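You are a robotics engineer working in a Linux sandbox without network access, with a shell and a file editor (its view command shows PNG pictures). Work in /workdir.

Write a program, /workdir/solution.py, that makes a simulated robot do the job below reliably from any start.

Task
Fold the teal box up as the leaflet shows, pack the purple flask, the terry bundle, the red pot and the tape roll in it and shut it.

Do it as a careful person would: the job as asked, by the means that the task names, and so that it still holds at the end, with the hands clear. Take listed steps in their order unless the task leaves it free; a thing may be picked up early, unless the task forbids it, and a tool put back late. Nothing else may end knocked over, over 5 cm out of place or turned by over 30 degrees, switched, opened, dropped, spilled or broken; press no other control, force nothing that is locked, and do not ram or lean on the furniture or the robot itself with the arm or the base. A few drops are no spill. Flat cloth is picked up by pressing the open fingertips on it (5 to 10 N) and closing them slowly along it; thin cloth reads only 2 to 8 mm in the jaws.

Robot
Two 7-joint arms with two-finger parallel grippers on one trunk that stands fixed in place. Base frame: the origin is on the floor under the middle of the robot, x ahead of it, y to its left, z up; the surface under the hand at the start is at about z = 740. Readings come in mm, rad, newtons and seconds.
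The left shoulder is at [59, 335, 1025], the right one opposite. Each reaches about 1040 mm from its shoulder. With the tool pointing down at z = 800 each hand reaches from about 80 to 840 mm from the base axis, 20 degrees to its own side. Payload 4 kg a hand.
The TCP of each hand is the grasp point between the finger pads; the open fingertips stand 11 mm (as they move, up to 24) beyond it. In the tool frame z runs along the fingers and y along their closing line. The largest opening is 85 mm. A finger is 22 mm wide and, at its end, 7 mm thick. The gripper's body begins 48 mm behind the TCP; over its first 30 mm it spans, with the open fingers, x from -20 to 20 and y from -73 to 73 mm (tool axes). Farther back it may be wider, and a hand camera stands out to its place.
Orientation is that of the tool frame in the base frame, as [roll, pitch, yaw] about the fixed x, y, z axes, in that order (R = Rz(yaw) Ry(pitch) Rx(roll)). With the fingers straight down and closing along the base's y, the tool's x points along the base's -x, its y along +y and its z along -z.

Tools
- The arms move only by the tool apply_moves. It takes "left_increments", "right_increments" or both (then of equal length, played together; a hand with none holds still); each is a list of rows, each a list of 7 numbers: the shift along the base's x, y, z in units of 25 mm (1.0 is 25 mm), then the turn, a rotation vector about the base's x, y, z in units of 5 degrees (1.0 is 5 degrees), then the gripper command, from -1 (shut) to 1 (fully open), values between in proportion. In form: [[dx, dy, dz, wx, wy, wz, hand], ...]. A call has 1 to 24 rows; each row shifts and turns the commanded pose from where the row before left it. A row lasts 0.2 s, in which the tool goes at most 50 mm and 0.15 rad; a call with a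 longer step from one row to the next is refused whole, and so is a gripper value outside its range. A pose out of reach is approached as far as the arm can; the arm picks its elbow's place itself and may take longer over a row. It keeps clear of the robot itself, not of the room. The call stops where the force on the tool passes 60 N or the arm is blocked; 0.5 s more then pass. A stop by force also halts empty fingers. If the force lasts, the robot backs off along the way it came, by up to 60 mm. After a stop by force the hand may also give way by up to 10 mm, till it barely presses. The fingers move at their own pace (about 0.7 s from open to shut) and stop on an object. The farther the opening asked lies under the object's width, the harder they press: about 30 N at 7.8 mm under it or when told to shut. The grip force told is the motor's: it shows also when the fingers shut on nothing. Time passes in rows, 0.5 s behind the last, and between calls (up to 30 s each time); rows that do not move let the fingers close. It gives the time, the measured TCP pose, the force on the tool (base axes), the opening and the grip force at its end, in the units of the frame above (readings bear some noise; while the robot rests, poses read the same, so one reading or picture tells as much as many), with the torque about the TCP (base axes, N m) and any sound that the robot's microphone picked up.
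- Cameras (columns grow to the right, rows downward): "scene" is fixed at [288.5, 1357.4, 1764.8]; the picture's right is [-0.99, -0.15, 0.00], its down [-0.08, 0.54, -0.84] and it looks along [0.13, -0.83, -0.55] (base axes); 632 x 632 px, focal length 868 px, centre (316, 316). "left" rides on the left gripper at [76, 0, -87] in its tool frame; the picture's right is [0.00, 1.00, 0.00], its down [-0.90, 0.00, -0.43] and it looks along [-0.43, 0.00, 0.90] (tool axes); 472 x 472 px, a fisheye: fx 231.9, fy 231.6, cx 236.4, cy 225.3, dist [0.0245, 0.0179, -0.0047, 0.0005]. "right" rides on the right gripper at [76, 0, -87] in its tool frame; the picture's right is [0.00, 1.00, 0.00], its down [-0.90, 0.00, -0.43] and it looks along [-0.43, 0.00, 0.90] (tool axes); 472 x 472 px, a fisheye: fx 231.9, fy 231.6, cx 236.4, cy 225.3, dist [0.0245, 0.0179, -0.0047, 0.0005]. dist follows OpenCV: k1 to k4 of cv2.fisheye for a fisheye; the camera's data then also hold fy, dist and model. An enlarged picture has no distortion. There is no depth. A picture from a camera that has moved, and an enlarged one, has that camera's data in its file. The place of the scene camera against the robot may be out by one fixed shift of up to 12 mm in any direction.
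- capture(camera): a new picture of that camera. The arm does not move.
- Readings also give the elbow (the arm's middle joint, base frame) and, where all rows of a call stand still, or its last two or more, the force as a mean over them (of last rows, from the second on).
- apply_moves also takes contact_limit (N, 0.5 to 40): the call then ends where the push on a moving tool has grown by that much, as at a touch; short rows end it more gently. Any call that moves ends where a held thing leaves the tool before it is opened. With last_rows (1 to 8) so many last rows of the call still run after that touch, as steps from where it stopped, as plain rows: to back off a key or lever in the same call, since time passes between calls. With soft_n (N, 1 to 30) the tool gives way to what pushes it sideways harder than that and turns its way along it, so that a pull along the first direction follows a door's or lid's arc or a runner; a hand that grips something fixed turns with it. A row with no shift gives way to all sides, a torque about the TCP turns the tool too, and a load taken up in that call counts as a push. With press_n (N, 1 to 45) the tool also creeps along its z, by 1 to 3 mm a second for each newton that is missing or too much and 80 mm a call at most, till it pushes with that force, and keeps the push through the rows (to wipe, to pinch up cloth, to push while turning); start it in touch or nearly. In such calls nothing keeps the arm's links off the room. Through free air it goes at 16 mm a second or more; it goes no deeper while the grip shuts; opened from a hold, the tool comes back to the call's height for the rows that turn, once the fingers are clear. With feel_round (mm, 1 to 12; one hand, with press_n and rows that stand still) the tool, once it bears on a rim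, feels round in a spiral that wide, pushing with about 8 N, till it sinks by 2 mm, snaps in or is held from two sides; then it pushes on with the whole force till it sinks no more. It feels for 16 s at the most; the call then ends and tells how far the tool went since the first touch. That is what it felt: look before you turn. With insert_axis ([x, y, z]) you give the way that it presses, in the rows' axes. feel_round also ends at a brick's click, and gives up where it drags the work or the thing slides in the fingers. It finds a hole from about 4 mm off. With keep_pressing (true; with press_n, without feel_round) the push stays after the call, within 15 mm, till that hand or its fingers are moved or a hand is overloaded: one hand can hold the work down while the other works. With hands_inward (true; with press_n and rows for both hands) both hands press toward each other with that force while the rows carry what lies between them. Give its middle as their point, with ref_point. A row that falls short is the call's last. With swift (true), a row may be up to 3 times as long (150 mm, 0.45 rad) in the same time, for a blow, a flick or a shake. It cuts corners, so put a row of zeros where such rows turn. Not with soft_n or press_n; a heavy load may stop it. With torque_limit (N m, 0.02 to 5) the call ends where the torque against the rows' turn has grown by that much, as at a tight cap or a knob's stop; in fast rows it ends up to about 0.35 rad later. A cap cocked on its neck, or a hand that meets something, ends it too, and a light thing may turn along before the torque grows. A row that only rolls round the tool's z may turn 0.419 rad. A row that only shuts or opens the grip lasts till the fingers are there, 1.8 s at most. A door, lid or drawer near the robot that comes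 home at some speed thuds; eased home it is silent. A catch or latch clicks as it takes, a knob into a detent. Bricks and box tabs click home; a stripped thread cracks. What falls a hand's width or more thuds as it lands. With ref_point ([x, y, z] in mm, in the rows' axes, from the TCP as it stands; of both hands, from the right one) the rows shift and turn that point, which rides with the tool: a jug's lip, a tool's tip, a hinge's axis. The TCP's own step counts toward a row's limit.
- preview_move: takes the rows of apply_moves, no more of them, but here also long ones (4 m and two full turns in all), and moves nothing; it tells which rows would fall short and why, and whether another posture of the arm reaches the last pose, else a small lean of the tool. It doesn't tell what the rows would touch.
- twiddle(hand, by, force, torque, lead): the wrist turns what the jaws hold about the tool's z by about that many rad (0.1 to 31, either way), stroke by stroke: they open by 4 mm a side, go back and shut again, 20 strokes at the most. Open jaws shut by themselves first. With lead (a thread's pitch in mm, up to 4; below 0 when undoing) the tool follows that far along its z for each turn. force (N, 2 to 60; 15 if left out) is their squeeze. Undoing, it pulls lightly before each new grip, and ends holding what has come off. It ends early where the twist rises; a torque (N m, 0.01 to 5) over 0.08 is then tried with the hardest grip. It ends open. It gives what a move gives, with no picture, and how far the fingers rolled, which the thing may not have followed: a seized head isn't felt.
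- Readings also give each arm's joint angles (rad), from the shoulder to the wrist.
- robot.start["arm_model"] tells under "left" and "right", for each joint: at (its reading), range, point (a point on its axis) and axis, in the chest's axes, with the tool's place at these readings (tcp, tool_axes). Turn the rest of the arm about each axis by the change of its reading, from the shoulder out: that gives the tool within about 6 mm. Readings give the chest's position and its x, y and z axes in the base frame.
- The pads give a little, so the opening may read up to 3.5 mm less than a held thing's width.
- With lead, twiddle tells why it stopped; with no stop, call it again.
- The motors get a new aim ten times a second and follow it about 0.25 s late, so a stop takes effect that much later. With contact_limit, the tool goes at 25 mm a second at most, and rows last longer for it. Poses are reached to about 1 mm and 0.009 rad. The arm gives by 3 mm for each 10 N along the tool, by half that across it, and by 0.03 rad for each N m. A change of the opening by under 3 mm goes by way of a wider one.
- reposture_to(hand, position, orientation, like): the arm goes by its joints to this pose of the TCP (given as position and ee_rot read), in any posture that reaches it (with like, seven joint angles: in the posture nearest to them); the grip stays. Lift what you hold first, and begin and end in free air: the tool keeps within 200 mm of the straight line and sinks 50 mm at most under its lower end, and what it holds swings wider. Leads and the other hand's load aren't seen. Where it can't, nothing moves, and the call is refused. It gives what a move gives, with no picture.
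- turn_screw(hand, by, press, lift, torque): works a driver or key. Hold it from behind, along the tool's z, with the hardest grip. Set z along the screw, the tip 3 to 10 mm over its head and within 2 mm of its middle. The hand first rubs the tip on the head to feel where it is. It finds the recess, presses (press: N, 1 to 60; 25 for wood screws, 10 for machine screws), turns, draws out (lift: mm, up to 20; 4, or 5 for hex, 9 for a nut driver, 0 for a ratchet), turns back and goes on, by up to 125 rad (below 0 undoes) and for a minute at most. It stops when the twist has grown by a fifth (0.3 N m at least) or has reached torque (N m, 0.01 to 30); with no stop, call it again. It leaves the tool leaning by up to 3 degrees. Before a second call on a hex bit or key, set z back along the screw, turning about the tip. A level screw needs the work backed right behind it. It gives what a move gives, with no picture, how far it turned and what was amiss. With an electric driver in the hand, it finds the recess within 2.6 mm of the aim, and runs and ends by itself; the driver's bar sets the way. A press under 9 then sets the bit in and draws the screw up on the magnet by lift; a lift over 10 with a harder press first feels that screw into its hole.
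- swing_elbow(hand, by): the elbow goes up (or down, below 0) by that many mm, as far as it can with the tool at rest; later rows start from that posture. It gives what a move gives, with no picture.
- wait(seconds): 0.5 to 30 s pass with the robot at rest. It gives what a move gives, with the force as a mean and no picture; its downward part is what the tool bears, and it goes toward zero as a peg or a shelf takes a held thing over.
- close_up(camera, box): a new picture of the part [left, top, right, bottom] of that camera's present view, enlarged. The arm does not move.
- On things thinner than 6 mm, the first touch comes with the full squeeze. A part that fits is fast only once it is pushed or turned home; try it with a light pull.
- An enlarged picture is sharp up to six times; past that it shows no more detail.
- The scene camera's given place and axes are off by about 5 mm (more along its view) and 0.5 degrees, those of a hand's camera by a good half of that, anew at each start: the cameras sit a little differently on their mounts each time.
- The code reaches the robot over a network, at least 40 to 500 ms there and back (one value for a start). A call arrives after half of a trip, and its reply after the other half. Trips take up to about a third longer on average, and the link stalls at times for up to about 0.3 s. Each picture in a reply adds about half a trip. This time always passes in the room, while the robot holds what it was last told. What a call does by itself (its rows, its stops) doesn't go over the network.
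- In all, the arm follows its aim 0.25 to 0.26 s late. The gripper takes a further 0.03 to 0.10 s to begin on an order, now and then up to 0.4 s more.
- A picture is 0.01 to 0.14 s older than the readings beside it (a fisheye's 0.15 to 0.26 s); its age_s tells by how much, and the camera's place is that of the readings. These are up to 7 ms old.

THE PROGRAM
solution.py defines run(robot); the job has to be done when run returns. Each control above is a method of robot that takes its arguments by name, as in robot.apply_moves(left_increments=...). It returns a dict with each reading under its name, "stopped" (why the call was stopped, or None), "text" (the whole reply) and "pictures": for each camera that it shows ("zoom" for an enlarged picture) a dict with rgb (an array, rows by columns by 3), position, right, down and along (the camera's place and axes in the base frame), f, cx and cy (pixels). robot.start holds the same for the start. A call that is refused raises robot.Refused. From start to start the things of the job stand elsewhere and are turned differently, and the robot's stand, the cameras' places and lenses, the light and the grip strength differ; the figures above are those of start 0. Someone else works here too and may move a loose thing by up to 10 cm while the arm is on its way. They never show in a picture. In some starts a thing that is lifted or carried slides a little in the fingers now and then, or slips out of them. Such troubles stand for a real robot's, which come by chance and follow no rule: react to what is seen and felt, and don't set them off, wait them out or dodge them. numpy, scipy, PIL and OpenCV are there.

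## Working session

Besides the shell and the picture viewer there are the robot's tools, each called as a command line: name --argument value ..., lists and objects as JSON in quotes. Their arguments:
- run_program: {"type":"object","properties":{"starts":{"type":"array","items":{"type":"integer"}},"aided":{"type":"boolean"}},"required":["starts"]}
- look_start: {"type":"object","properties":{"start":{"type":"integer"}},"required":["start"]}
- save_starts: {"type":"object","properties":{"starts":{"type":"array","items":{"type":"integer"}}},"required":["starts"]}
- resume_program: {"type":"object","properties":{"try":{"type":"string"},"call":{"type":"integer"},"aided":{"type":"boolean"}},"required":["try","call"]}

Start 0 reads:
t: 0.0
left_position: [499.9, 213.0, 987.2]
left_ee_rot: [3.141, 0.0, -3.141]
left_ft_force: [1.2, 0.3, 0.0]
left_torque: [0.03, -0.05, 0.0]
left_opening: 85.2
left_grasp_force: 0.0
left_joint angles: [-0.213, 0.497, -0.728, 1.534, 0.342, 1.241, 2.574]
left_elbow: [249.9, 378.5, 1396.7]
right_position: [535.9, -230.7, 976.3]
right_ee_rot: [-3.141, 0.0, -3.142]
right_ft_force: [0.5, 0.6, 0.2]
right_torque: [0.01, -0.01, 0.01]
right_opening: 85.3
right_grasp_force: 0.1
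right_joint angles: [-0.325, 0.649, -0.93, 1.44, 0.525, 1.312, 2.501]
right_elbow: [294.4, -417.1, 1363.6]
chest position: [-0.0, 0.1, 1024.8]
chest axes: [[1.0, 0.0, 0.0], [0.0, 1.0, 0.0], [0.0, 0.0, 1.0]]
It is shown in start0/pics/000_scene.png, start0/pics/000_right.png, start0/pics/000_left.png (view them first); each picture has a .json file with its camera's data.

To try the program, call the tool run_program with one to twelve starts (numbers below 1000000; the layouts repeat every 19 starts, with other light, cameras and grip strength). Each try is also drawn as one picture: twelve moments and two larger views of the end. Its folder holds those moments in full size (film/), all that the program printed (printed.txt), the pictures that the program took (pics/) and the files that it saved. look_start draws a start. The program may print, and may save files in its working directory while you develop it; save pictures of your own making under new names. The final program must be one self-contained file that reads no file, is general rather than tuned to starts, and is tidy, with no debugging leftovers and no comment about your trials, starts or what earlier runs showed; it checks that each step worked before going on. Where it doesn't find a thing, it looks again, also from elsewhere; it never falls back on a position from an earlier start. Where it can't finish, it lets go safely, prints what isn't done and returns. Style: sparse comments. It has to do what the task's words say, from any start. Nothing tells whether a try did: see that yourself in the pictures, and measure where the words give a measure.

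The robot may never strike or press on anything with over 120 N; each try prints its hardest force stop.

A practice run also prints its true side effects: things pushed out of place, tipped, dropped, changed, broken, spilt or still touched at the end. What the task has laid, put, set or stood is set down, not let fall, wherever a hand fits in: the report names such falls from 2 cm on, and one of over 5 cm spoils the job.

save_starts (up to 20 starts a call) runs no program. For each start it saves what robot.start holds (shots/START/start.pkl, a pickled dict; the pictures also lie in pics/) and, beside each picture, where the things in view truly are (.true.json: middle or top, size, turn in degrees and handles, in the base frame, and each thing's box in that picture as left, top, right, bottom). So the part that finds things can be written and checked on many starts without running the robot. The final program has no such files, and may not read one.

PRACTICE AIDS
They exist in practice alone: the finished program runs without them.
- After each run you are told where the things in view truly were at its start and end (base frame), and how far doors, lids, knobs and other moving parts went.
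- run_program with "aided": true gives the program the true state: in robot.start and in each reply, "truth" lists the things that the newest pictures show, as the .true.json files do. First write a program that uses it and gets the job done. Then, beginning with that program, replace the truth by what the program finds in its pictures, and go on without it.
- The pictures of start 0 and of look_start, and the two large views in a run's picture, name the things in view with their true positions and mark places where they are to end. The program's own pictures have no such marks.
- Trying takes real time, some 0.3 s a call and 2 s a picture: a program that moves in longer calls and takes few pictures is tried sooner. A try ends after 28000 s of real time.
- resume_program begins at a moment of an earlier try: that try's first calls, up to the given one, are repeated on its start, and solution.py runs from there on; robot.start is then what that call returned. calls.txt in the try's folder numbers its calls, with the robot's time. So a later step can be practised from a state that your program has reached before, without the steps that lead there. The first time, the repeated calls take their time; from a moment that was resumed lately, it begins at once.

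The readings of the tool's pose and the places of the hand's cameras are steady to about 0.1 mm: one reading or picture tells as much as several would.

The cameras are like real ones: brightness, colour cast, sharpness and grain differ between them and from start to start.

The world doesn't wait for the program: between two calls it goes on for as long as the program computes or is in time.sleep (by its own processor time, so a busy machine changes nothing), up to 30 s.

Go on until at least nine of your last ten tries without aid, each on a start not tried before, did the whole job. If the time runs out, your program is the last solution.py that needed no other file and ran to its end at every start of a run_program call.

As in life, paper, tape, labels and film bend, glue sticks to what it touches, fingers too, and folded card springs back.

```bash
cd /workdir && ls -laR . | head -50 && cat start0/pics/*.json; nproc; free -g; python3 -V
```

```text
.:
total 16
drwxr-xr-x  4 agent agent 4096 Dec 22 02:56 .
drwxr-xr-x 22 root  root  4096 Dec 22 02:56 ..
drwxr-xr-x  2 agent agent 4096 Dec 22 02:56 pics
drwxr-xr-x  3 agent agent 4096 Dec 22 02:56 start0

./pics:
total 8
drwxr-xr-x 2 agent agent 4096 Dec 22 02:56 .
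drwxr-xr-x 4 agent agent 4096 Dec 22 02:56 ..

./start0:
total 12
drwxr-xr-x 3 agent agent 4096 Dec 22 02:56 .
drwxr-xr-x 4 agent agent 4096 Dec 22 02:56 ..
drwxr-xr-x 2 agent agent 4096 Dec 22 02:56 pics

./start0/pics:
total 1128
drwxr-xr-x 2 agent agent   4096 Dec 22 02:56 .
drwxr-xr-x 3 agent agent   4096 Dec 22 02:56 ..
-rw-r--r-- 1 agent agent    269 Jan  1  1970 000_left.json
-rw-r--r-- 1 agent agent 287508 Jan  1  1970 000_left.png
-rw-r--r-- 1 agent agent    270 Jan  1  1970 000_right.json
-rw-r--r-- 1 agent agent 277551 Jan  1  1970 000_right.png
-rw-r--r-- 1 agent agent    196 Jan  1  1970 000_scene.json
-rw-r--r-- 1 agent agent 561528 Jan  1  1970 000_scene.png
{"position": [422.9, 213.0, 1073.0], "right": [-0.0008, 1.0, 0.0003], "down": [0.9024, 0.0006, 0.4309], "along": [0.4309, 0.0006, -0.9024], "f": 231.9, "cx": 236.4, "cy": 225.3, "fy": 231.6, "dist": [0.0245, 0.0179, -0.0047, 0.0005], "model": "fisheye", "age_s": 0.223}{"position": [459.2, -230.9, 1064.0], "right": [-0.0005, 1.0, 0.0008], "down": [0.9025, 0.0002, 0.4307], "along": [0.4307, 0.0009, -0.9025], "f": 231.9, "cx": 236.4, "cy": 225.3, "fy": 231.6, "dist": [0.0245, 0.0179, -0.0047, 0.0005], "model": "fisheye", "age_s": 0.237}{"position": [288.5, 1357.4, 1764.8], "right": [-0.9884, -0.1522, 0.0], "down": [-0.0831, 0.5396, -0.8378], "along": [0.1275, -0.828, -0.546], "f": 868.2, "cx": 316.0, "cy": 316.0, "age_s": 0.112}2
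               total        used        free      shared  buff/cache   available
Mem:               3           0           3           0           0           3
Swap:              0           0           0
Python 3.13.15
```

View /workdir/start0/pics/000_scene.png

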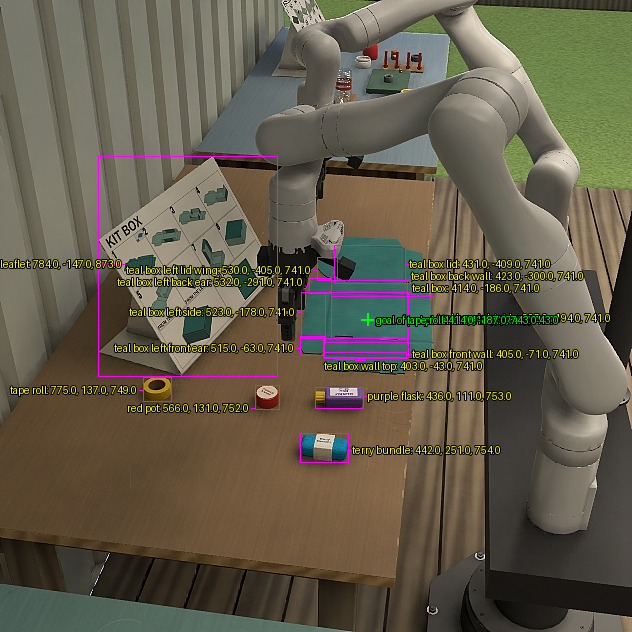

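View /workdir/start0/pics/000_left.png

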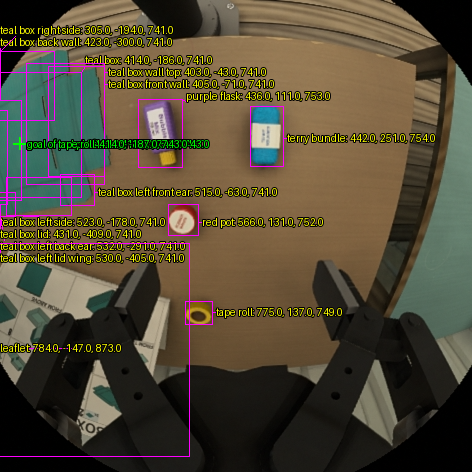

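View /workdir/start0/pics/000_right.png

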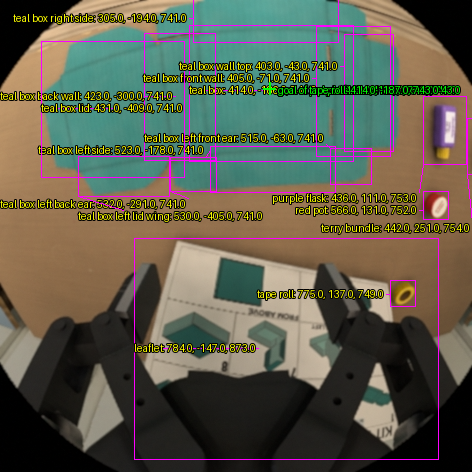

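save_starts --starts '[0,1,2,3,4,5,6,7,8,9,10,11,12,13,14,15,16,17,18]'

```text
shots/0: start.pkl, pics/000_scene.true.json, pics/000_right.true.json, pics/000_left.true.json
shots/1: start.pkl, pics/000_scene.true.json, pics/000_right.true.json, pics/000_left.true.json
shots/2: start.pkl, pics/000_scene.true.json, pics/000_right.true.json, pics/000_left.true.json
shots/3: start.pkl, pics/000_scene.true.json, pics/000_right.true.json, pics/000_left.true.json
shots/4: start.pkl, pics/000_scene.true.json, pics/000_right.true.json, pics/000_left.true.json
shots/5: start.pkl, pics/000_scene.true.json, pics/000_right.true.json, pics/000_left.true.json
shots/6: start.pkl, pics/000_scene.true.json, pics/000_right.true.json, pics/000_left.true.json
shots/7: start.pkl, pics/000_scene.true.json, pics/000_right.true.json, pics/000_left.true.json
shots/8: start.pkl, pics/000_scene.true.json, pics/000_right.true.json, pics/000_left.true.json
shots/9: start.pkl, pics/000_scene.true.json, pics/000_right.true.json, pics/000_left.true.json
shots/10: start.pkl, pics/000_scene.true.json, pics/000_right.true.json, pics/000_left.true.json
shots/11: start.pkl, pics/000_scene.true.json, pics/000_right.true.json, pics/000_left.true.json
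shots/12: start.pkl, pics/000_scene.true.json, pics/000_right.true.json, pics/000_left.true.json
shots/13: start.pkl, pics/000_scene.true.json, pics/000_right.true.json, pics/000_left.true.json
shots/14: start.pkl, pics/000_scene.true.json, pics/000_right.true.json, pics/000_left.true.json
shots/15: start.pkl, pics/000_scene.true.json, pics/000_right.true.json, pics/000_left.true.json
shots/16: start.pkl, pics/000_scene.true.json, pics/000_right.true.json, pics/000_left.true.json
shots/17: start.pkl, pics/000_scene.true.json, pics/000_right.true.json, pics/000_left.true.json
shots/18: start.pkl, pics/000_scene.true.json, pics/000_right.true.json, pics/000_left.true.json
```

```bash
cd /workdir && ls -R shots/0; cat shots/0/pics/000_scene.true.json; echo; cat shots/0/pics/000_right.true.json; python3 -c "
import pickle
d=pickle.load(open('shots/0/start.pkl','rb'))
for k,v in d.items():
    if k!='pictures': print(k, repr(v))
print({k:{a:(b.shape if hasattr(b,'shape') else b) for a,b in v.items()} for k,v in d['pictures'].items()})
"; pip list 2>/dev/null
```

```text
shots/0:
pics
start.pkl

shots/0/pics:
000_left.json
000_left.png
000_left.true.json
000_right.json
000_right.png
000_right.true.json
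000_scene.json
000_scene.png
000_scene.true.json
{"time_s": 0.0, "things": [{"name": "teal box", "centre": [414.0, -186.0, 741.0], "size": [168.0, 178.0, 3.0], "yaw": -176.0, "tilt": 0, "foot_top_z": [740.0, 743.0], "box": [325, 292, 408, 342]}, {"name": "purple flask", "centre": [436.0, 111.0, 753.0], "size": [88.0, 36.0, 26.0], "yaw": 8.0, "tilt": 0, "foot_top_z": [740.0, 766.0], "box": [315, 387, 363, 408]}, {"name": "teal box inside", "top": [414.0, -187.0, 743.0], "size": [141.0, 141.0], "yaw": -176.0}, {"name": "terry bundle", "centre": [442.0, 251.0, 754.0], "size": [80.0, 36.0, 28.0], "yaw": 179.0, "tilt": 0, "foot_top_z": [740.0, 768.0], "box": [300, 433, 348, 462]}, {"name": "red pot", "centre": [566.0, 131.0, 752.0], "size": [43.0, 43.0, 24.0], "yaw": 152.0, "tilt": 0, "foot_top_z": [740.0, 764.0], "box": [255, 385, 279, 409]}, {"name": "tape roll", "centre": [775.0, 137.0, 749.0], "size": [50.0, 50.0, 19.0], "yaw": 11.0, "tilt": 0, "foot_top_z": [740.0, 759.0], "box": [143, 377, 171, 401]}, {"name": "teal box left side", "centre": [523.0, -178.0, 741.0], "moves": "turns", "axis": [0.08, -1.0, 0.0], "pivot": [498.0, -179.0, 741.0], "now": 0.0, "shut_open": [90.0, 0.0], "box": [301, 292, 331, 338]}, {"name": "teal box left back ear", "centre": [532.0, -291.0, 741.0], "handles": [[523.0, -314.0, 741.0]], "moves": "turns", "axis": [-1.0, -0.08, 0.0], "pivot": [530.0, -263.0, 741.0], "now": 0.0, "shut_open": [90.0, 0.0], "box": [309, 278, 331, 293]}, {"name": "teal box back wall", "centre": [423.0, -300.0, 741.0], "moves": "turns", "axis": [-1.0, -0.08, 0.0], "pivot": [421.0, -275.0, 741.0], "now": -0.0, "shut_open": [90.0, 0.0], "box": [331, 280, 407, 296]}, {"name": "teal box left front ear", "centre": [515.0, -63.0, 741.0], "handles": [[503.0, -41.0, 741.0]], "moves":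 "turns", "axis": [1.0, 0.08, 0.0], "pivot": [518.0, -92.0, 741.0], "now": -0.0, "shut_open": [90.0, 0.0], "box": [300, 336, 324, 355]}, {"name": "teal box left lid wing", "centre": [530.0, -405.0, 741.0], "handles": [[546.0, -416.0, 741.0]], "moves": "turns", "axis": [0.08, -1.0, 0.0], "pivot": [510.0, -404.0, 741.0], "now": 0.0, "shut_open": [90.0, 0.0], "box": [317, 257, 337, 280]}, {"name": "leaflet", "centre": [784.0, -147.0, 873.0], "size": [420.0, 193.0, 265.0], "yaw": -105.0, "tilt": 0, "foot_top_z": [740.0, 1005.0], "box": [98, 156, 277, 376]}, {"name": "teal box front wall", "centre": [405.0, -71.0, 741.0], "moves": "turns", "axis": [1.0, 0.08, 0.0], "pivot": [407.0, -97.0, 741.0], "now": -0.0, "shut_open": [90.0, 0.0], "box": [323, 338, 408, 357]}, {"name": "teal box lid", "centre": [431.0, -409.0, 741.0], "moves": "turns", "axis": [-1.0, -0.08, 0.0], "pivot": [425.0, -325.0, 741.0], "now": 0.0, "shut_open": [90.0, 0.0], "box": [334, 245, 405, 283]}, {"name": "teal box wall top", "centre": [403.0, -43.0, 741.0], "moves": "turns", "axis": [1.0, 0.08, 0.0], "pivot": [404.0, -46.0, 741.0], "now": -0.0, "shut_open": [90.0, 0.0], "box": [324, 352, 406, 358]}, {"name": "teal box right side", "centre": [305.0, -194.0, 741.0], "moves": "turns", "axis": [-0.08, 1.0, 0.0], "pivot": [330.0, -192.0, 741.0], "now": -0.0, "shut_open": [90.0, 0.0], "box": [407, 296, 433, 343]}]}
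{"time_s": 0.0, "things": [{"name": "teal box", "centre": [414.0, -186.0, 741.0], "size": [168.0, 178.0, 3.0], "yaw": -176.0, "tilt": 0, "foot_top_z": [740.0, 743.0], "box": [189, 25, 353, 161]}, {"name": "purple flask", "centre": [436.0, 111.0, 753.0], "size": [88.0, 36.0, 26.0], "yaw": 8.0, "tilt": 0, "foot_top_z": [740.0, 766.0], "box": [423, 96, 466, 164]}, {"name": "teal box inside", "top": [414.0, -187.0, 743.0], "size": [141.0, 141.0], "yaw": -176.0}, {"name": "terry bundle", "centre": [442.0, 251.0, 754.0], "size": [80.0, 36.0, 28.0], "yaw": 179.0, "tilt": 0, "foot_top_z": [740.0, 768.0], "box": [467, 118, 505, 174]}, {"name": "red pot", "centre": [566.0, 131.0, 752.0], "size": [43.0, 43.0, 24.0], "yaw": 152.0, "tilt": 0, "foot_top_z": [740.0, 764.0], "box": [423, 191, 448, 219]}, {"name": "tape roll", "centre": [775.0, 137.0, 749.0], "size": [50.0, 50.0, 19.0], "yaw": 11.0, "tilt": 0, "foot_top_z": [740.0, 759.0], "box": [390, 280, 415, 306]}, {"name": "teal box left side", "centre": [523.0, -178.0, 741.0], "moves": "turns", "axis": [0.08, -1.0, 0.0], "pivot": [498.0, -179.0, 741.0], "now": 0.0, "shut_open": [90.0, 0.0], "box": [210, 146, 335, 192]}, {"name": "teal box left back ear", "centre": [532.0, -291.0, 741.0], "handles": [[523.0, -314.0, 741.0]], "moves": "turns", "axis": [-1.0, -0.08, 0.0], "pivot": [530.0, -263.0, 741.0], "now": 0.0, "shut_open": [90.0, 0.0], "box": [170, 157, 216, 191]}, {"name": "teal box back wall", "centre": [423.0, -300.0, 741.0], "moves": "turns", "axis": [-1.0, -0.08, 0.0], "pivot": [421.0, -275.0, 741.0], "now": -0.0, "shut_open": [90.0, 0.0], "box": [144, 33, 215, 160]}, {"name": "teal box left front ear", "centre": [515.0, -63.0, 741.0], "handles": [[503.0, -41.0, 741.0]], "moves": "turns", "axis": [1.0, 0.08, 0.0], "pivot":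 [518.0, -92.0, 741.0], "now": -0.0, "shut_open": [90.0, 0.0], "box": [330, 148, 371, 184]}, {"name": "teal box left lid wing", "centre": [530.0, -405.0, 741.0], "handles": [[546.0, -416.0, 741.0]], "moves": "turns", "axis": [0.08, -1.0, 0.0], "pivot": [510.0, -404.0, 741.0], "now": 0.0, "shut_open": [90.0, 0.0], "box": [78, 156, 169, 196]}, {"name": "leaflet", "centre": [784.0, -147.0, 873.0], "size": [420.0, 193.0, 265.0], "yaw": -105.0, "tilt": 0, "foot_top_z": [740.0, 1005.0], "box": [134, 238, 438, 459]}, {"name": "teal box front wall", "centre": [405.0, -71.0, 741.0], "moves": "turns", "axis": [1.0, 0.08, 0.0], "pivot": [407.0, -97.0, 741.0], "now": -0.0, "shut_open": [90.0, 0.0], "box": [316, 26, 390, 156]}, {"name": "teal box lid", "centre": [431.0, -409.0, 741.0], "moves": "turns", "axis": [-1.0, -0.08, 0.0], "pivot": [425.0, -325.0, 741.0], "now": 0.0, "shut_open": [90.0, 0.0], "box": [41, 41, 184, 177]}, {"name": "teal box wall top", "centre": [403.0, -43.0, 741.0], "moves": "turns", "axis": [1.0, 0.08, 0.0], "pivot": [404.0, -46.0, 741.0], "now": -0.0, "shut_open": [90.0, 0.0], "box": [344, 34, 393, 151]}, {"name": "teal box right side", "centre": [305.0, -194.0, 741.0], "moves": "turns", "axis": [-0.08, 1.0, 0.0], "pivot": [330.0, -192.0, 741.0], "now": -0.0, "shut_open": [90.0, 0.0], "box": [193, -7, 338, 42]}]}stopped None
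text 't: 0.0\nleft_position: [499.9, 213.0, 987.2]\nleft_ee_rot: [3.141, 0.0, -3.141]\nleft_ft_force: [1.2, 0.3, 0.0]\nleft_torque: [0.03, -0.05, 0.0]\nleft_opening: 85.2\nleft_grasp_force: 0.0\nleft_joint angles: [-0.213, 0.497, -0.728, 1.534, 0.342, 1.241, 2.574]\nleft_elbow: [249.9, 378.5, 1396.7]\nright_position: [535.9, -230.7, 976.3]\nright_ee_rot: [-3.141, 0.0, -3.142]\nright_ft_force: [0.5, 0.6, 0.2]\nright_torque: [0.01, -0.01, 0.01]\nright_opening: 85.3\nright_grasp_force: 0.1\nright_joint angles: [-0.325, 0.649, -0.93, 1.44, 0.525, 1.312, 2.501]\nright_elbow: [294.4, -417.1, 1363.6]\nchest position: [-0.0, 0.1, 1024.8]\nchest axes: [[1.0, 0.0, 0.0], [0.0, 1.0, 0.0], [0.0, 0.0, 1.0]]'
t 0.0
left_position [499.9, 213.0, 987.2]
left_ee_rot [3.141, 0.0, -3.141]
left_ft_force [1.2, 0.3, 0.0]
left_torque [0.03, -0.05, 0.0]
left_opening 85.2
left_grasp_force 0.0
left_joint angles [-0.213, 0.497, -0.728, 1.534, 0.342, 1.241, 2.574]
left_elbow [249.9, 378.5, 1396.7]
right_position [535.9, -230.7, 976.3]
right_ee_rot [-3.141, 0.0, -3.142]
right_ft_force [0.5, 0.6, 0.2]
right_torque [0.01, -0.01, 0.01]
right_opening 85.3
right_grasp_force 0.1
right_joint angles [-0.325, 0.649, -0.93, 1.44, 0.525, 1.312, 2.501]
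right_elbow [294.4, -417.1, 1363.6]
chest position [-0.0, 0.1, 1024.8]
chest axes [[1.0, 0.0, 0.0], [0.0, 1.0, 0.0], [0.0, 0.0, 1.0]]
arm_model {'left': {'at': [-0.21328, 0.49794, -0.72798, 1.53397, 0.34243, 1.24006, 2.57506], 'range': [[-3.05433, 3.05433], [-2.19911, 2.19911], [-3.05433, 3.05433], [0.03491, 2.53073], [-3.05433, 3.05433], [-2.04204, 2.04204], [-3.05433, 3.05433]], 'point': [[60.0, 330.0, -128.4], [58.9, 335.3, 0.0], [155.7, 362.7, 184.8], [251.3, 378.6, 371.7], [415.1, 267.3, 306.2], [499.6, 213.4, 271.9], [499.6, 213.2, 104.5]], 'axis': [[0.0, 0.0, -1.0], [-0.2116, 0.9774, 0.0], [0.4668, 0.1011, 0.8786], [0.4135, 0.8533, -0.3178], [0.7985, -0.5075, -0.3239], [0.5364, 0.844, -0.0002], [0.0006, -0.0006, -1.0]], 'slides': [False, False, False, False, False, False, False], 'tcp': [499.7, 213.1, -37.6], 'tool_axes': [[-1.0, -0.0003, -0.0006], [-0.0003, 1.0, -0.0006], [0.0006, -0.0006, -1.0]]}, 'right': {'at': [-0.32533, 0.64979, -0.93044, 1.44059, 0.52569, 1.31266, 2.50123], 'range': [[-3.05433, 3.05433], [-2.19911, 2.19911], [-3.05433, 3.05433], [0.03491, 2.53073], [-3.05433, 3.05433], [-2.04204, 2.04204], [-3.05433, 3.05433]], 'point': [[60.0, -330.0, -128.4], [58.3, -335.1, 0.0], [176.9, -381.8, 167.5], [294.8, -417.6, 338.1], [453.8, -292.3, 288.1], [535.9, -231.0, 261.0], [535.8, -230.8, 93.6]], 'axis': [[0.0, 0.0, 1.0], [0.3196, 0.9476, 0.0], [-0.5733, 0.1934, -0.7962], [-0.414, 0.7702, 0.4851], [-0.7756, -0.5775, 0.255], [-0.5973, 0.8021, -0.0001], [-0.0002, -0.0001, 1.0]], 'slides': [False, False, False, False, False, False, False], 'tcp': [535.9, -230.8, -48.5], 'tool_axes': [[-1.0, 0.0002, -0.0002], [0.0002, 1.0, 0.0001], [0.0002, 0.0001, -1.0]]}}
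{'scene': {'position': (3,), 'right': (3,), 'down': (3,), 'along': (3,), 'f': 868.2, 'cx': 316.0, 'cy': 316.0, 'age_s': 0.112, 'rgb': (632, 632, 3)}, 'right': {'position': (3,), 'right': (3,), 'down': (3,), 'along': (3,), 'f': 231.9, 'cx': 236.4, 'cy': 225.3, 'fy': 231.6, 'dist': (4,), 'model': 'fisheye', 'age_s': 0.237, 'rgb': (472, 472, 3)}, 'left': {'position': (3,), 'right': (3,), 'down': (3,), 'along': (3,), 'f': 231.9, 'cx': 236.4, 'cy': 225.3, 'fy': 231.6, 'dist': (4,), 'model': 'fisheye', 'age_s': 0.223, 'rgb': (472, 472, 3)}}
```

```bash
cd /workdir && python3 -c "
import json,glob
from PIL import Image
import numpy as np
for s in range(19):
    T={}
    for c in ['scene','left','right']:
        for t in json.load(open(f'shots/{s}/pics/000_{c}.true.json'))['things']: T[t['name']]=t
    print(s)
    for n,t in T.items():
        if 'moves' not in t: print('   ',n,t.get('centre',t.get('top')),t['size'],t['yaw'])
    print('    ',[n[9:] for n,t in T.items() if 'moves' in t])
for k,cam in enumerate(['scene','right','left']):
    W=400
    im=Image.new('RGB',(W*5,W*4))
    for s in range(19):
        im.paste(Image.open(f'shots/{s}/pics/000_{cam}.png').resize((W,W)),((s%5)*W,(s//5)*W))
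    im.save(f'pics/all_{cam}.png')
"
```

```text
0
    teal box [414.0, -186.0, 741.0] [168.0, 178.0, 3.0] -176.0
    purple flask [436.0, 111.0, 753.0] [88.0, 36.0, 26.0] 8.0
    teal box inside [414.0, -187.0, 743.0] [141.0, 141.0] -176.0
    terry bundle [442.0, 251.0, 754.0] [80.0, 36.0, 28.0] 179.0
    red pot [566.0, 131.0, 752.0] [43.0, 43.0, 24.0] 152.0
    tape roll [775.0, 137.0, 749.0] [50.0, 50.0, 19.0] 11.0
    leaflet [784.0, -147.0, 873.0] [420.0, 193.0, 265.0] -105.0
     ['left side', 'left back ear', 'back wall', 'left front ear', 'left lid wing', 'front wall', 'lid', 'wall top', 'right side']
1
    teal box [490.0, -245.0, 741.0] [168.0, 178.0, 3.0] 166.0
    purple flask [408.0, 144.0, 753.0] [88.0, 36.0, 26.0] 73.0
    teal box inside [490.0, -246.0, 743.0] [141.0, 141.0] 166.0
    terry bundle [545.0, 170.0, 754.0] [80.0, 36.0, 28.0] 85.0
    red pot [750.0, 55.0, 752.0] [43.0, 43.0, 24.0] -137.0
    tape roll [549.0, 10.0, 749.0] [50.0, 50.0, 19.0] 143.0
     ['right side', 'right front ear', 'front wall', 'wall top', 'inner wall', 'right back ear', 'back wall', 'left side', 'left front ear', 'left back ear']
2
    teal box [505.0, -83.0, 741.0] [168.0, 178.0, 3.0] -179.0
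    purple flask [478.0, 158.0, 753.0] [88.0, 36.0, 26.0] -169.0
    teal box inside [505.0, -85.0, 743.0] [141.0, 141.0] -179.0
    terry bundle [628.0, 272.0, 754.0] [80.0, 36.0, 28.0] 25.0
    red pot [348.0, 116.0, 752.0] [43.0, 43.0, 24.0] -64.0
    tape roll [466.0, 253.0, 749.0] [50.0, 50.0, 19.0] 114.0
     ['inner wall', 'right side', 'right back ear', 'back wall', 'wall top', 'front wall', 'right front ear', 'left side', 'right lid wing', 'left front ear']
3
    teal box [550.0, -269.0, 741.0] [168.0, 178.0, 3.0] 138.0
    purple flask [682.0, 113.0, 753.0] [88.0, 36.0, 26.0] 28.0
    teal box inside [549.0, -270.0, 743.0] [141.0, 141.0] 138.0
    terry bundle [544.0, 75.0, 754.0] [80.0, 36.0, 28.0] 12.0
    red pot [562.0, -18.0, 752.0] [43.0, 43.0, 24.0] 38.0
    tape roll [432.0, 130.0, 749.0] [50.0, 50.0, 19.0] -147.0
     ['back wall', 'right back ear', 'right side', 'lid', 'right lid wing', 'left back ear', 'left side', 'front wall', 'right front ear', 'left lid wing']
4
    teal box [535.0, -121.0, 741.0] [168.0, 178.0, 3.0] 180.0
    purple flask [366.0, 135.0, 753.0] [88.0, 36.0, 26.0] 46.0
    teal box inside [535.0, -122.0, 743.0] [141.0, 141.0] 180.0
    terry bundle [474.0, 153.0, 754.0] [80.0, 36.0, 28.0] 172.0
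    red pot [519.0, 247.0, 752.0] [43.0, 43.0, 24.0] -52.0
    tape roll [415.0, 252.0, 749.0] [50.0, 50.0, 19.0] 116.0
     ['right side', 'right front ear', 'right back ear', 'front wall', 'inner wall', 'back wall', 'wall top', 'left side', 'left front ear', 'left back ear']
5
    teal box [433.0, -179.0, 741.0] [168.0, 178.0, 3.0] 168.0
    purple flask [395.0, 160.0, 753.0] [88.0, 36.0, 26.0] 9.0
    teal box inside [432.0, -180.0, 743.0] [141.0, 141.0] 168.0
    terry bundle [531.0, 292.0, 754.0] [80.0, 36.0, 28.0] -31.0
    red pot [445.0, 83.0, 752.0] [43.0, 43.0, 24.0] 166.0
    tape roll [569.0, 190.0, 749.0] [50.0, 50.0, 19.0] 38.0
    leaflet [682.0, -230.0, 873.0] [420.0, 193.0, 265.0] -91.0
     ['back wall', 'right side', 'left side', 'front wall', 'right back ear', 'left back ear', 'wall top', 'right front ear', 'inner wall']
6
    teal box [456.0, -262.0, 741.0] [168.0, 178.0, 3.0] 156.0
    purple flask [466.0, 246.0, 753.0] [88.0, 36.0, 26.0] 8.0
    teal box inside [455.0, -264.0, 743.0] [141.0, 141.0] 156.0
    terry bundle [593.0, 171.0, 754.0] [80.0, 36.0, 28.0] -80.0
    red pot [435.0, -18.0, 752.0] [43.0, 43.0, 24.0] 98.0
    tape roll [503.0, 140.0, 749.0] [50.0, 50.0, 19.0] -55.0
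    leaflet [724.0, -211.0, 873.0] [420.0, 193.0, 265.0] -101.0
     ['right front ear', 'front wall', 'right side', 'wall top', 'inner wall', 'left front ear', 'left side', 'right back ear', 'back wall']
7
    teal box [472.0, -229.0, 741.0] [168.0, 178.0, 3.0] 160.0
    purple flask [502.0, 189.0, 753.0] [88.0, 36.0, 26.0] 49.0
    teal box inside [472.0, -230.0, 743.0] [141.0, 141.0] 160.0
    terry bundle [319.0, 86.0, 754.0] [80.0, 36.0, 28.0] -27.0
    red pot [411.0, 35.0, 752.0] [43.0, 43.0, 24.0] 147.0
    tape roll [407.0, 216.0, 749.0] [50.0, 50.0, 19.0] -80.0
    leaflet [746.0, -288.0, 873.0] [420.0, 193.0, 265.0] -95.0
     ['left side', 'front wall', 'wall top', 'right side', 'left front ear', 'back wall', 'inner wall', 'left back ear', 'right front ear']
8
    teal box [589.0, -224.0, 741.0] [168.0, 178.0, 3.0] 179.0
    purple flask [453.0, 89.0, 753.0] [88.0, 36.0, 26.0] 0.0
    teal box inside [589.0, -226.0, 743.0] [141.0, 141.0] 179.0
    terry bundle [660.0, 188.0, 754.0] [80.0, 36.0, 28.0] -59.0
    red pot [733.0, 27.0, 752.0] [43.0, 43.0, 24.0] -146.0
    tape roll [578.0, 72.0, 749.0] [50.0, 50.0, 19.0] -33.0
     ['right side', 'right back ear', 'right front ear', 'back wall', 'front wall', 'wall top', 'inner wall', 'left side', 'right lid wing', 'left back ear']
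9
    teal box [606.0, -106.0, 741.0] [168.0, 178.0, 3.0] 144.0
    purple flask [569.0, 243.0, 753.0] [88.0, 36.0, 26.0] 97.0
    teal box inside [605.0, -108.0, 743.0] [141.0, 141.0] 144.0
    terry bundle [420.0, 151.0, 754.0] [80.0, 36.0, 28.0] 73.0
    red pot [545.0, 142.0, 752.0] [43.0, 43.0, 24.0] 88.0
    tape roll [720.0, 208.0, 749.0] [50.0, 50.0, 19.0] 140.0
     ['back wall', 'right back ear', 'lid', 'right side', 'right lid wing', 'left back ear', 'left lid wing', 'left side', 'lid flap', 'front wall']
10
    teal box [485.0, 11.0, 741.0] [168.0, 178.0, 3.0] 159.0
    purple flask [352.0, 357.0, 753.0] [88.0, 36.0, 26.0] -148.0
    teal box inside [484.0, 10.0, 743.0] [141.0, 141.0] 159.0
    terry bundle [356.0, 232.0, 754.0] [80.0, 36.0, 28.0] 54.0
    red pot [442.0, 289.0, 752.0] [43.0, 43.0, 24.0] 76.0
    tape roll [593.0, 379.0, 749.0] [50.0, 50.0, 19.0] 27.0
     ['right back ear', 'right side', 'back wall', 'right lid wing', 'right front ear', 'lid', 'front wall', 'left back ear', 'left side', 'wall top']
11
    teal box [541.0, -89.0, 741.0] [168.0, 178.0, 3.0] 161.0
    purple flask [488.0, 136.0, 753.0] [88.0, 36.0, 26.0] 100.0
    teal box inside [540.0, -90.0, 743.0] [141.0, 141.0] 161.0
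    terry bundle [354.0, 205.0, 754.0] [80.0, 36.0, 28.0] -90.0
    red pot [579.0, 208.0, 752.0] [43.0, 43.0, 24.0] -47.0
    tape roll [672.0, 198.0, 749.0] [50.0, 50.0, 19.0] -126.0
     ['back wall', 'left back ear', 'right back ear', 'lid', 'left side', 'right side', 'left lid wing', 'right lid wing', 'front wall', 'left front ear']
12
    teal box [461.0, -161.0, 741.0] [168.0, 178.0, 3.0] -161.0
    purple flask [389.0, 127.0, 753.0] [88.0, 36.0, 26.0] 168.0
    teal box inside [461.0, -162.0, 743.0] [141.0, 141.0] -161.0
    terry bundle [435.0, 247.0, 754.0] [80.0, 36.0, 28.0] -177.0
    red pot [671.0, 134.0, 752.0] [43.0, 43.0, 24.0] -79.0
    tape roll [685.0, 50.0, 749.0] [50.0, 50.0, 19.0] 111.0
     ['left side', 'back wall', 'left back ear', 'front wall', 'left front ear', 'right side', 'wall top', 'right back ear', 'inner wall', 'lid']
13
    teal box [376.0, -163.0, 741.0] [168.0, 178.0, 3.0] 166.0
    purple flask [336.0, 170.0, 753.0] [88.0, 36.0, 26.0] 112.0
    teal box inside [375.0, -164.0, 743.0] [141.0, 141.0] 166.0
    terry bundle [458.0, 256.0, 754.0] [80.0, 36.0, 28.0] -126.0
    red pot [485.0, 157.0, 752.0] [43.0, 43.0, 24.0] -33.0
    tape roll [638.0, 148.0, 749.0] [50.0, 50.0, 19.0] 150.0
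    leaflet [733.0, -165.0, 873.0] [420.0, 193.0, 265.0] -94.0
     ['left front ear', 'left side', 'front wall', 'wall top', 'inner wall', 'left back ear', 'back wall', 'right front ear', 'right side']
14
    teal box [516.0, -210.0, 741.0] [168.0, 178.0, 3.0] 162.0
    purple flask [435.0, 125.0, 753.0] [88.0, 36.0, 26.0] 70.0
    teal box inside [515.0, -212.0, 743.0] [141.0, 141.0] 162.0
    terry bundle [527.0, 107.0, 754.0] [80.0, 36.0, 28.0] 5.0
    red pot [620.0, 85.0, 752.0] [43.0, 43.0, 24.0] -69.0
    tape roll [553.0, 259.0, 749.0] [50.0, 50.0, 19.0] 80.0
     ['front wall', 'wall top', 'right side', 'right front ear', 'left side', 'inner wall', 'left front ear', 'back wall', 'right back ear', 'left back ear']
15
    teal box [595.0, -126.0, 741.0] [168.0, 178.0, 3.0] 178.0
    purple flask [437.0, 296.0, 753.0] [88.0, 36.0, 26.0] 34.0
    teal box inside [595.0, -128.0, 743.0] [141.0, 141.0] 178.0
    terry bundle [636.0, 150.0, 754.0] [80.0, 36.0, 28.0] -86.0
    red pot [750.0, 150.0, 752.0] [43.0, 43.0, 24.0] 53.0
    tape roll [539.0, 164.0, 749.0] [50.0, 50.0, 19.0] 115.0
     ['right side', 'right back ear', 'back wall', 'right front ear', 'front wall', 'left side', 'wall top', 'left back ear', 'right lid wing', 'inner wall']
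16
    teal box [475.0, -134.0, 741.0] [168.0, 178.0, 3.0] 162.0
    purple flask [482.0, 163.0, 753.0] [88.0, 36.0, 26.0] -54.0
    teal box inside [475.0, -135.0, 743.0] [141.0, 141.0] 162.0
    terry bundle [360.0, 98.0, 754.0] [80.0, 36.0, 28.0] -3.0
    red pot [655.0, 31.0, 752.0] [43.0, 43.0, 24.0] 46.0
    tape roll [574.0, 193.0, 749.0] [50.0, 50.0, 19.0] 5.0
     ['right side', 'back wall', 'right back ear', 'inner wall', 'left side', 'wall top', 'front wall', 'left back ear', 'right front ear', 'lid']
17
    teal box [490.0, 13.0, 741.0] [168.0, 178.0, 3.0] 150.0
    purple flask [321.0, 290.0, 753.0] [88.0, 36.0, 26.0] 136.0
    teal box inside [489.0, 12.0, 743.0] [141.0, 141.0] 150.0
    terry bundle [434.0, 271.0, 754.0] [80.0, 36.0, 28.0] -83.0
    red pot [531.0, 347.0, 752.0] [43.0, 43.0, 24.0] 58.0
    tape roll [646.0, 222.0, 749.0] [50.0, 50.0, 19.0] -110.0
     ['right back ear', 'right side', 'back wall', 'right lid wing', 'right front ear', 'lid', 'front wall', 'left back ear', 'left side', 'wall top']
18
    teal box [533.0, -150.0, 741.0] [168.0, 178.0, 3.0] -179.0
    purple flask [364.0, 53.0, 753.0] [88.0, 36.0, 26.0] 164.0
    teal box inside [533.0, -152.0, 743.0] [141.0, 141.0] -179.0
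    terry bundle [497.0, 179.0, 754.0] [80.0, 36.0, 28.0] 96.0
    red pot [682.0, 116.0, 752.0] [43.0, 43.0, 24.0] 55.0
    tape roll [600.0, 145.0, 749.0] [50.0, 50.0, 19.0] 68.0
     ['right side', 'back wall', 'front wall', 'left side', 'right back ear', 'wall top', 'right front ear', 'left back ear', 'left front ear', 'inner wall']
```

View /workdir/pics/all_scene.png

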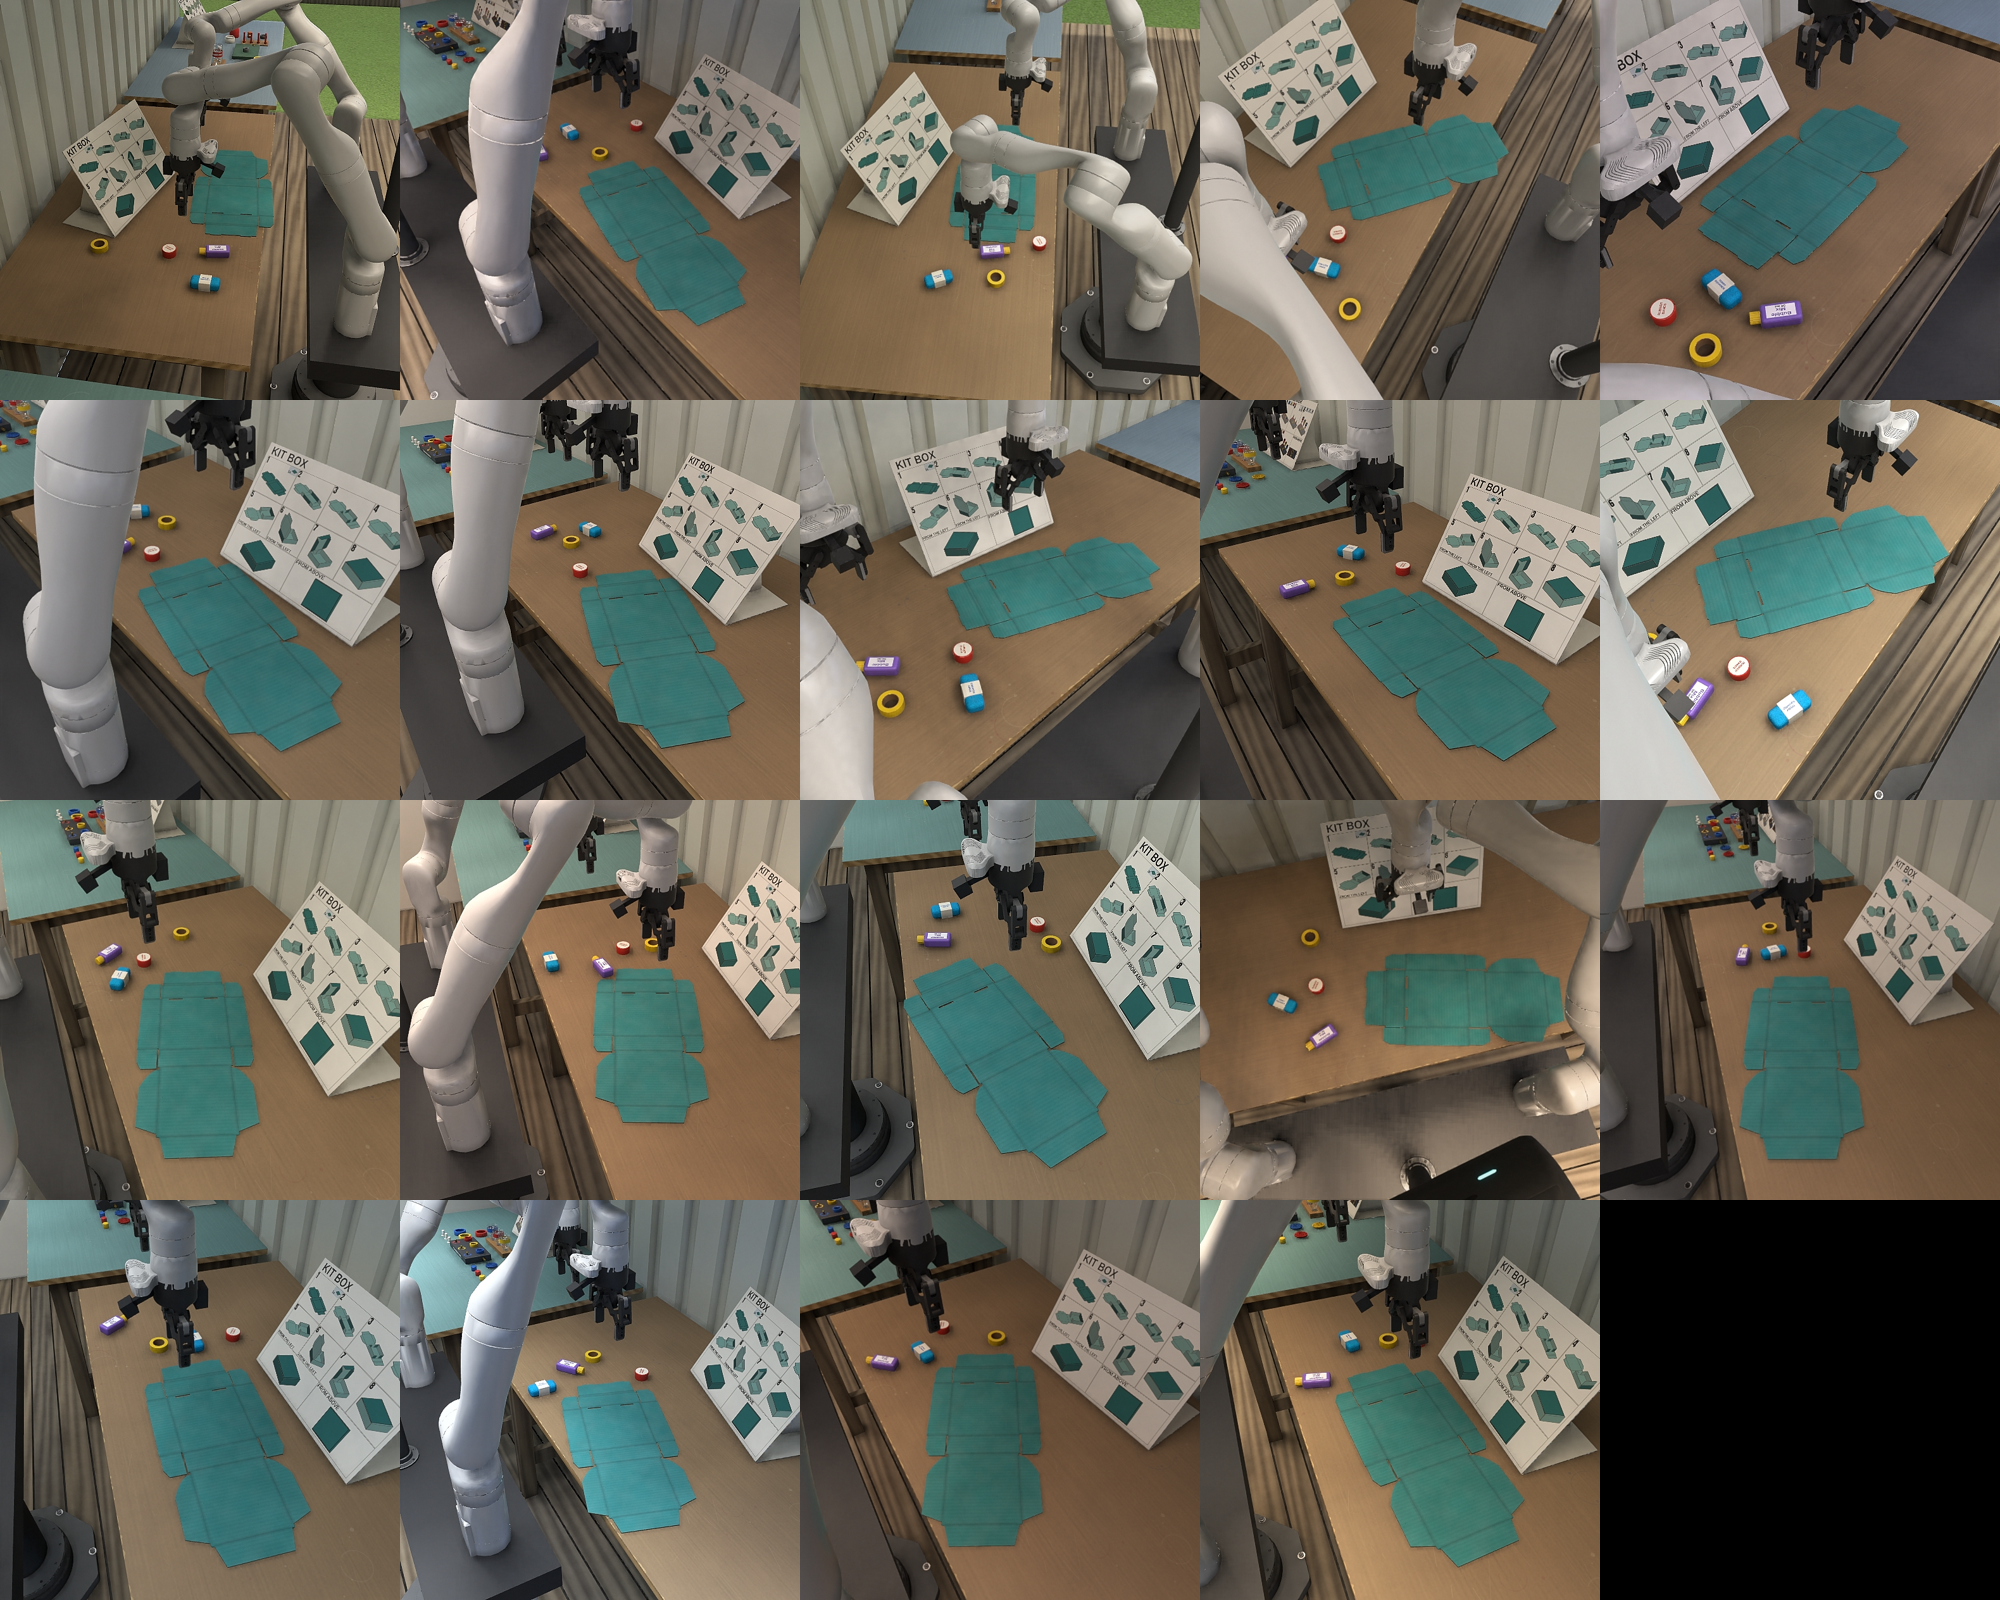

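```bash
cd /workdir && cat > solution.py <<'E'
import pickle
def run(robot):
    print(robot.start.keys())
    print([m for m in dir(robot) if not m.startswith('_')])
    for b in ([300,60,620,380],[320,70,480,230],[440,110,600,270],[300,160,460,320],[420,200,580,360],[190,300,520,630],[190,300,400,510],[260,440,460,632]):
        r=robot.close_up(camera='scene',box=b)
        print(r['text'], {k:(v.shape if hasattr(v,'shape') else v) for k,v in r['pictures']['zoom'].items()})
    for t in robot.start['truth']: print(t)
E
cp shots/17/pics/000_scene.png pics/s17.png
```

```text
(no output)
```

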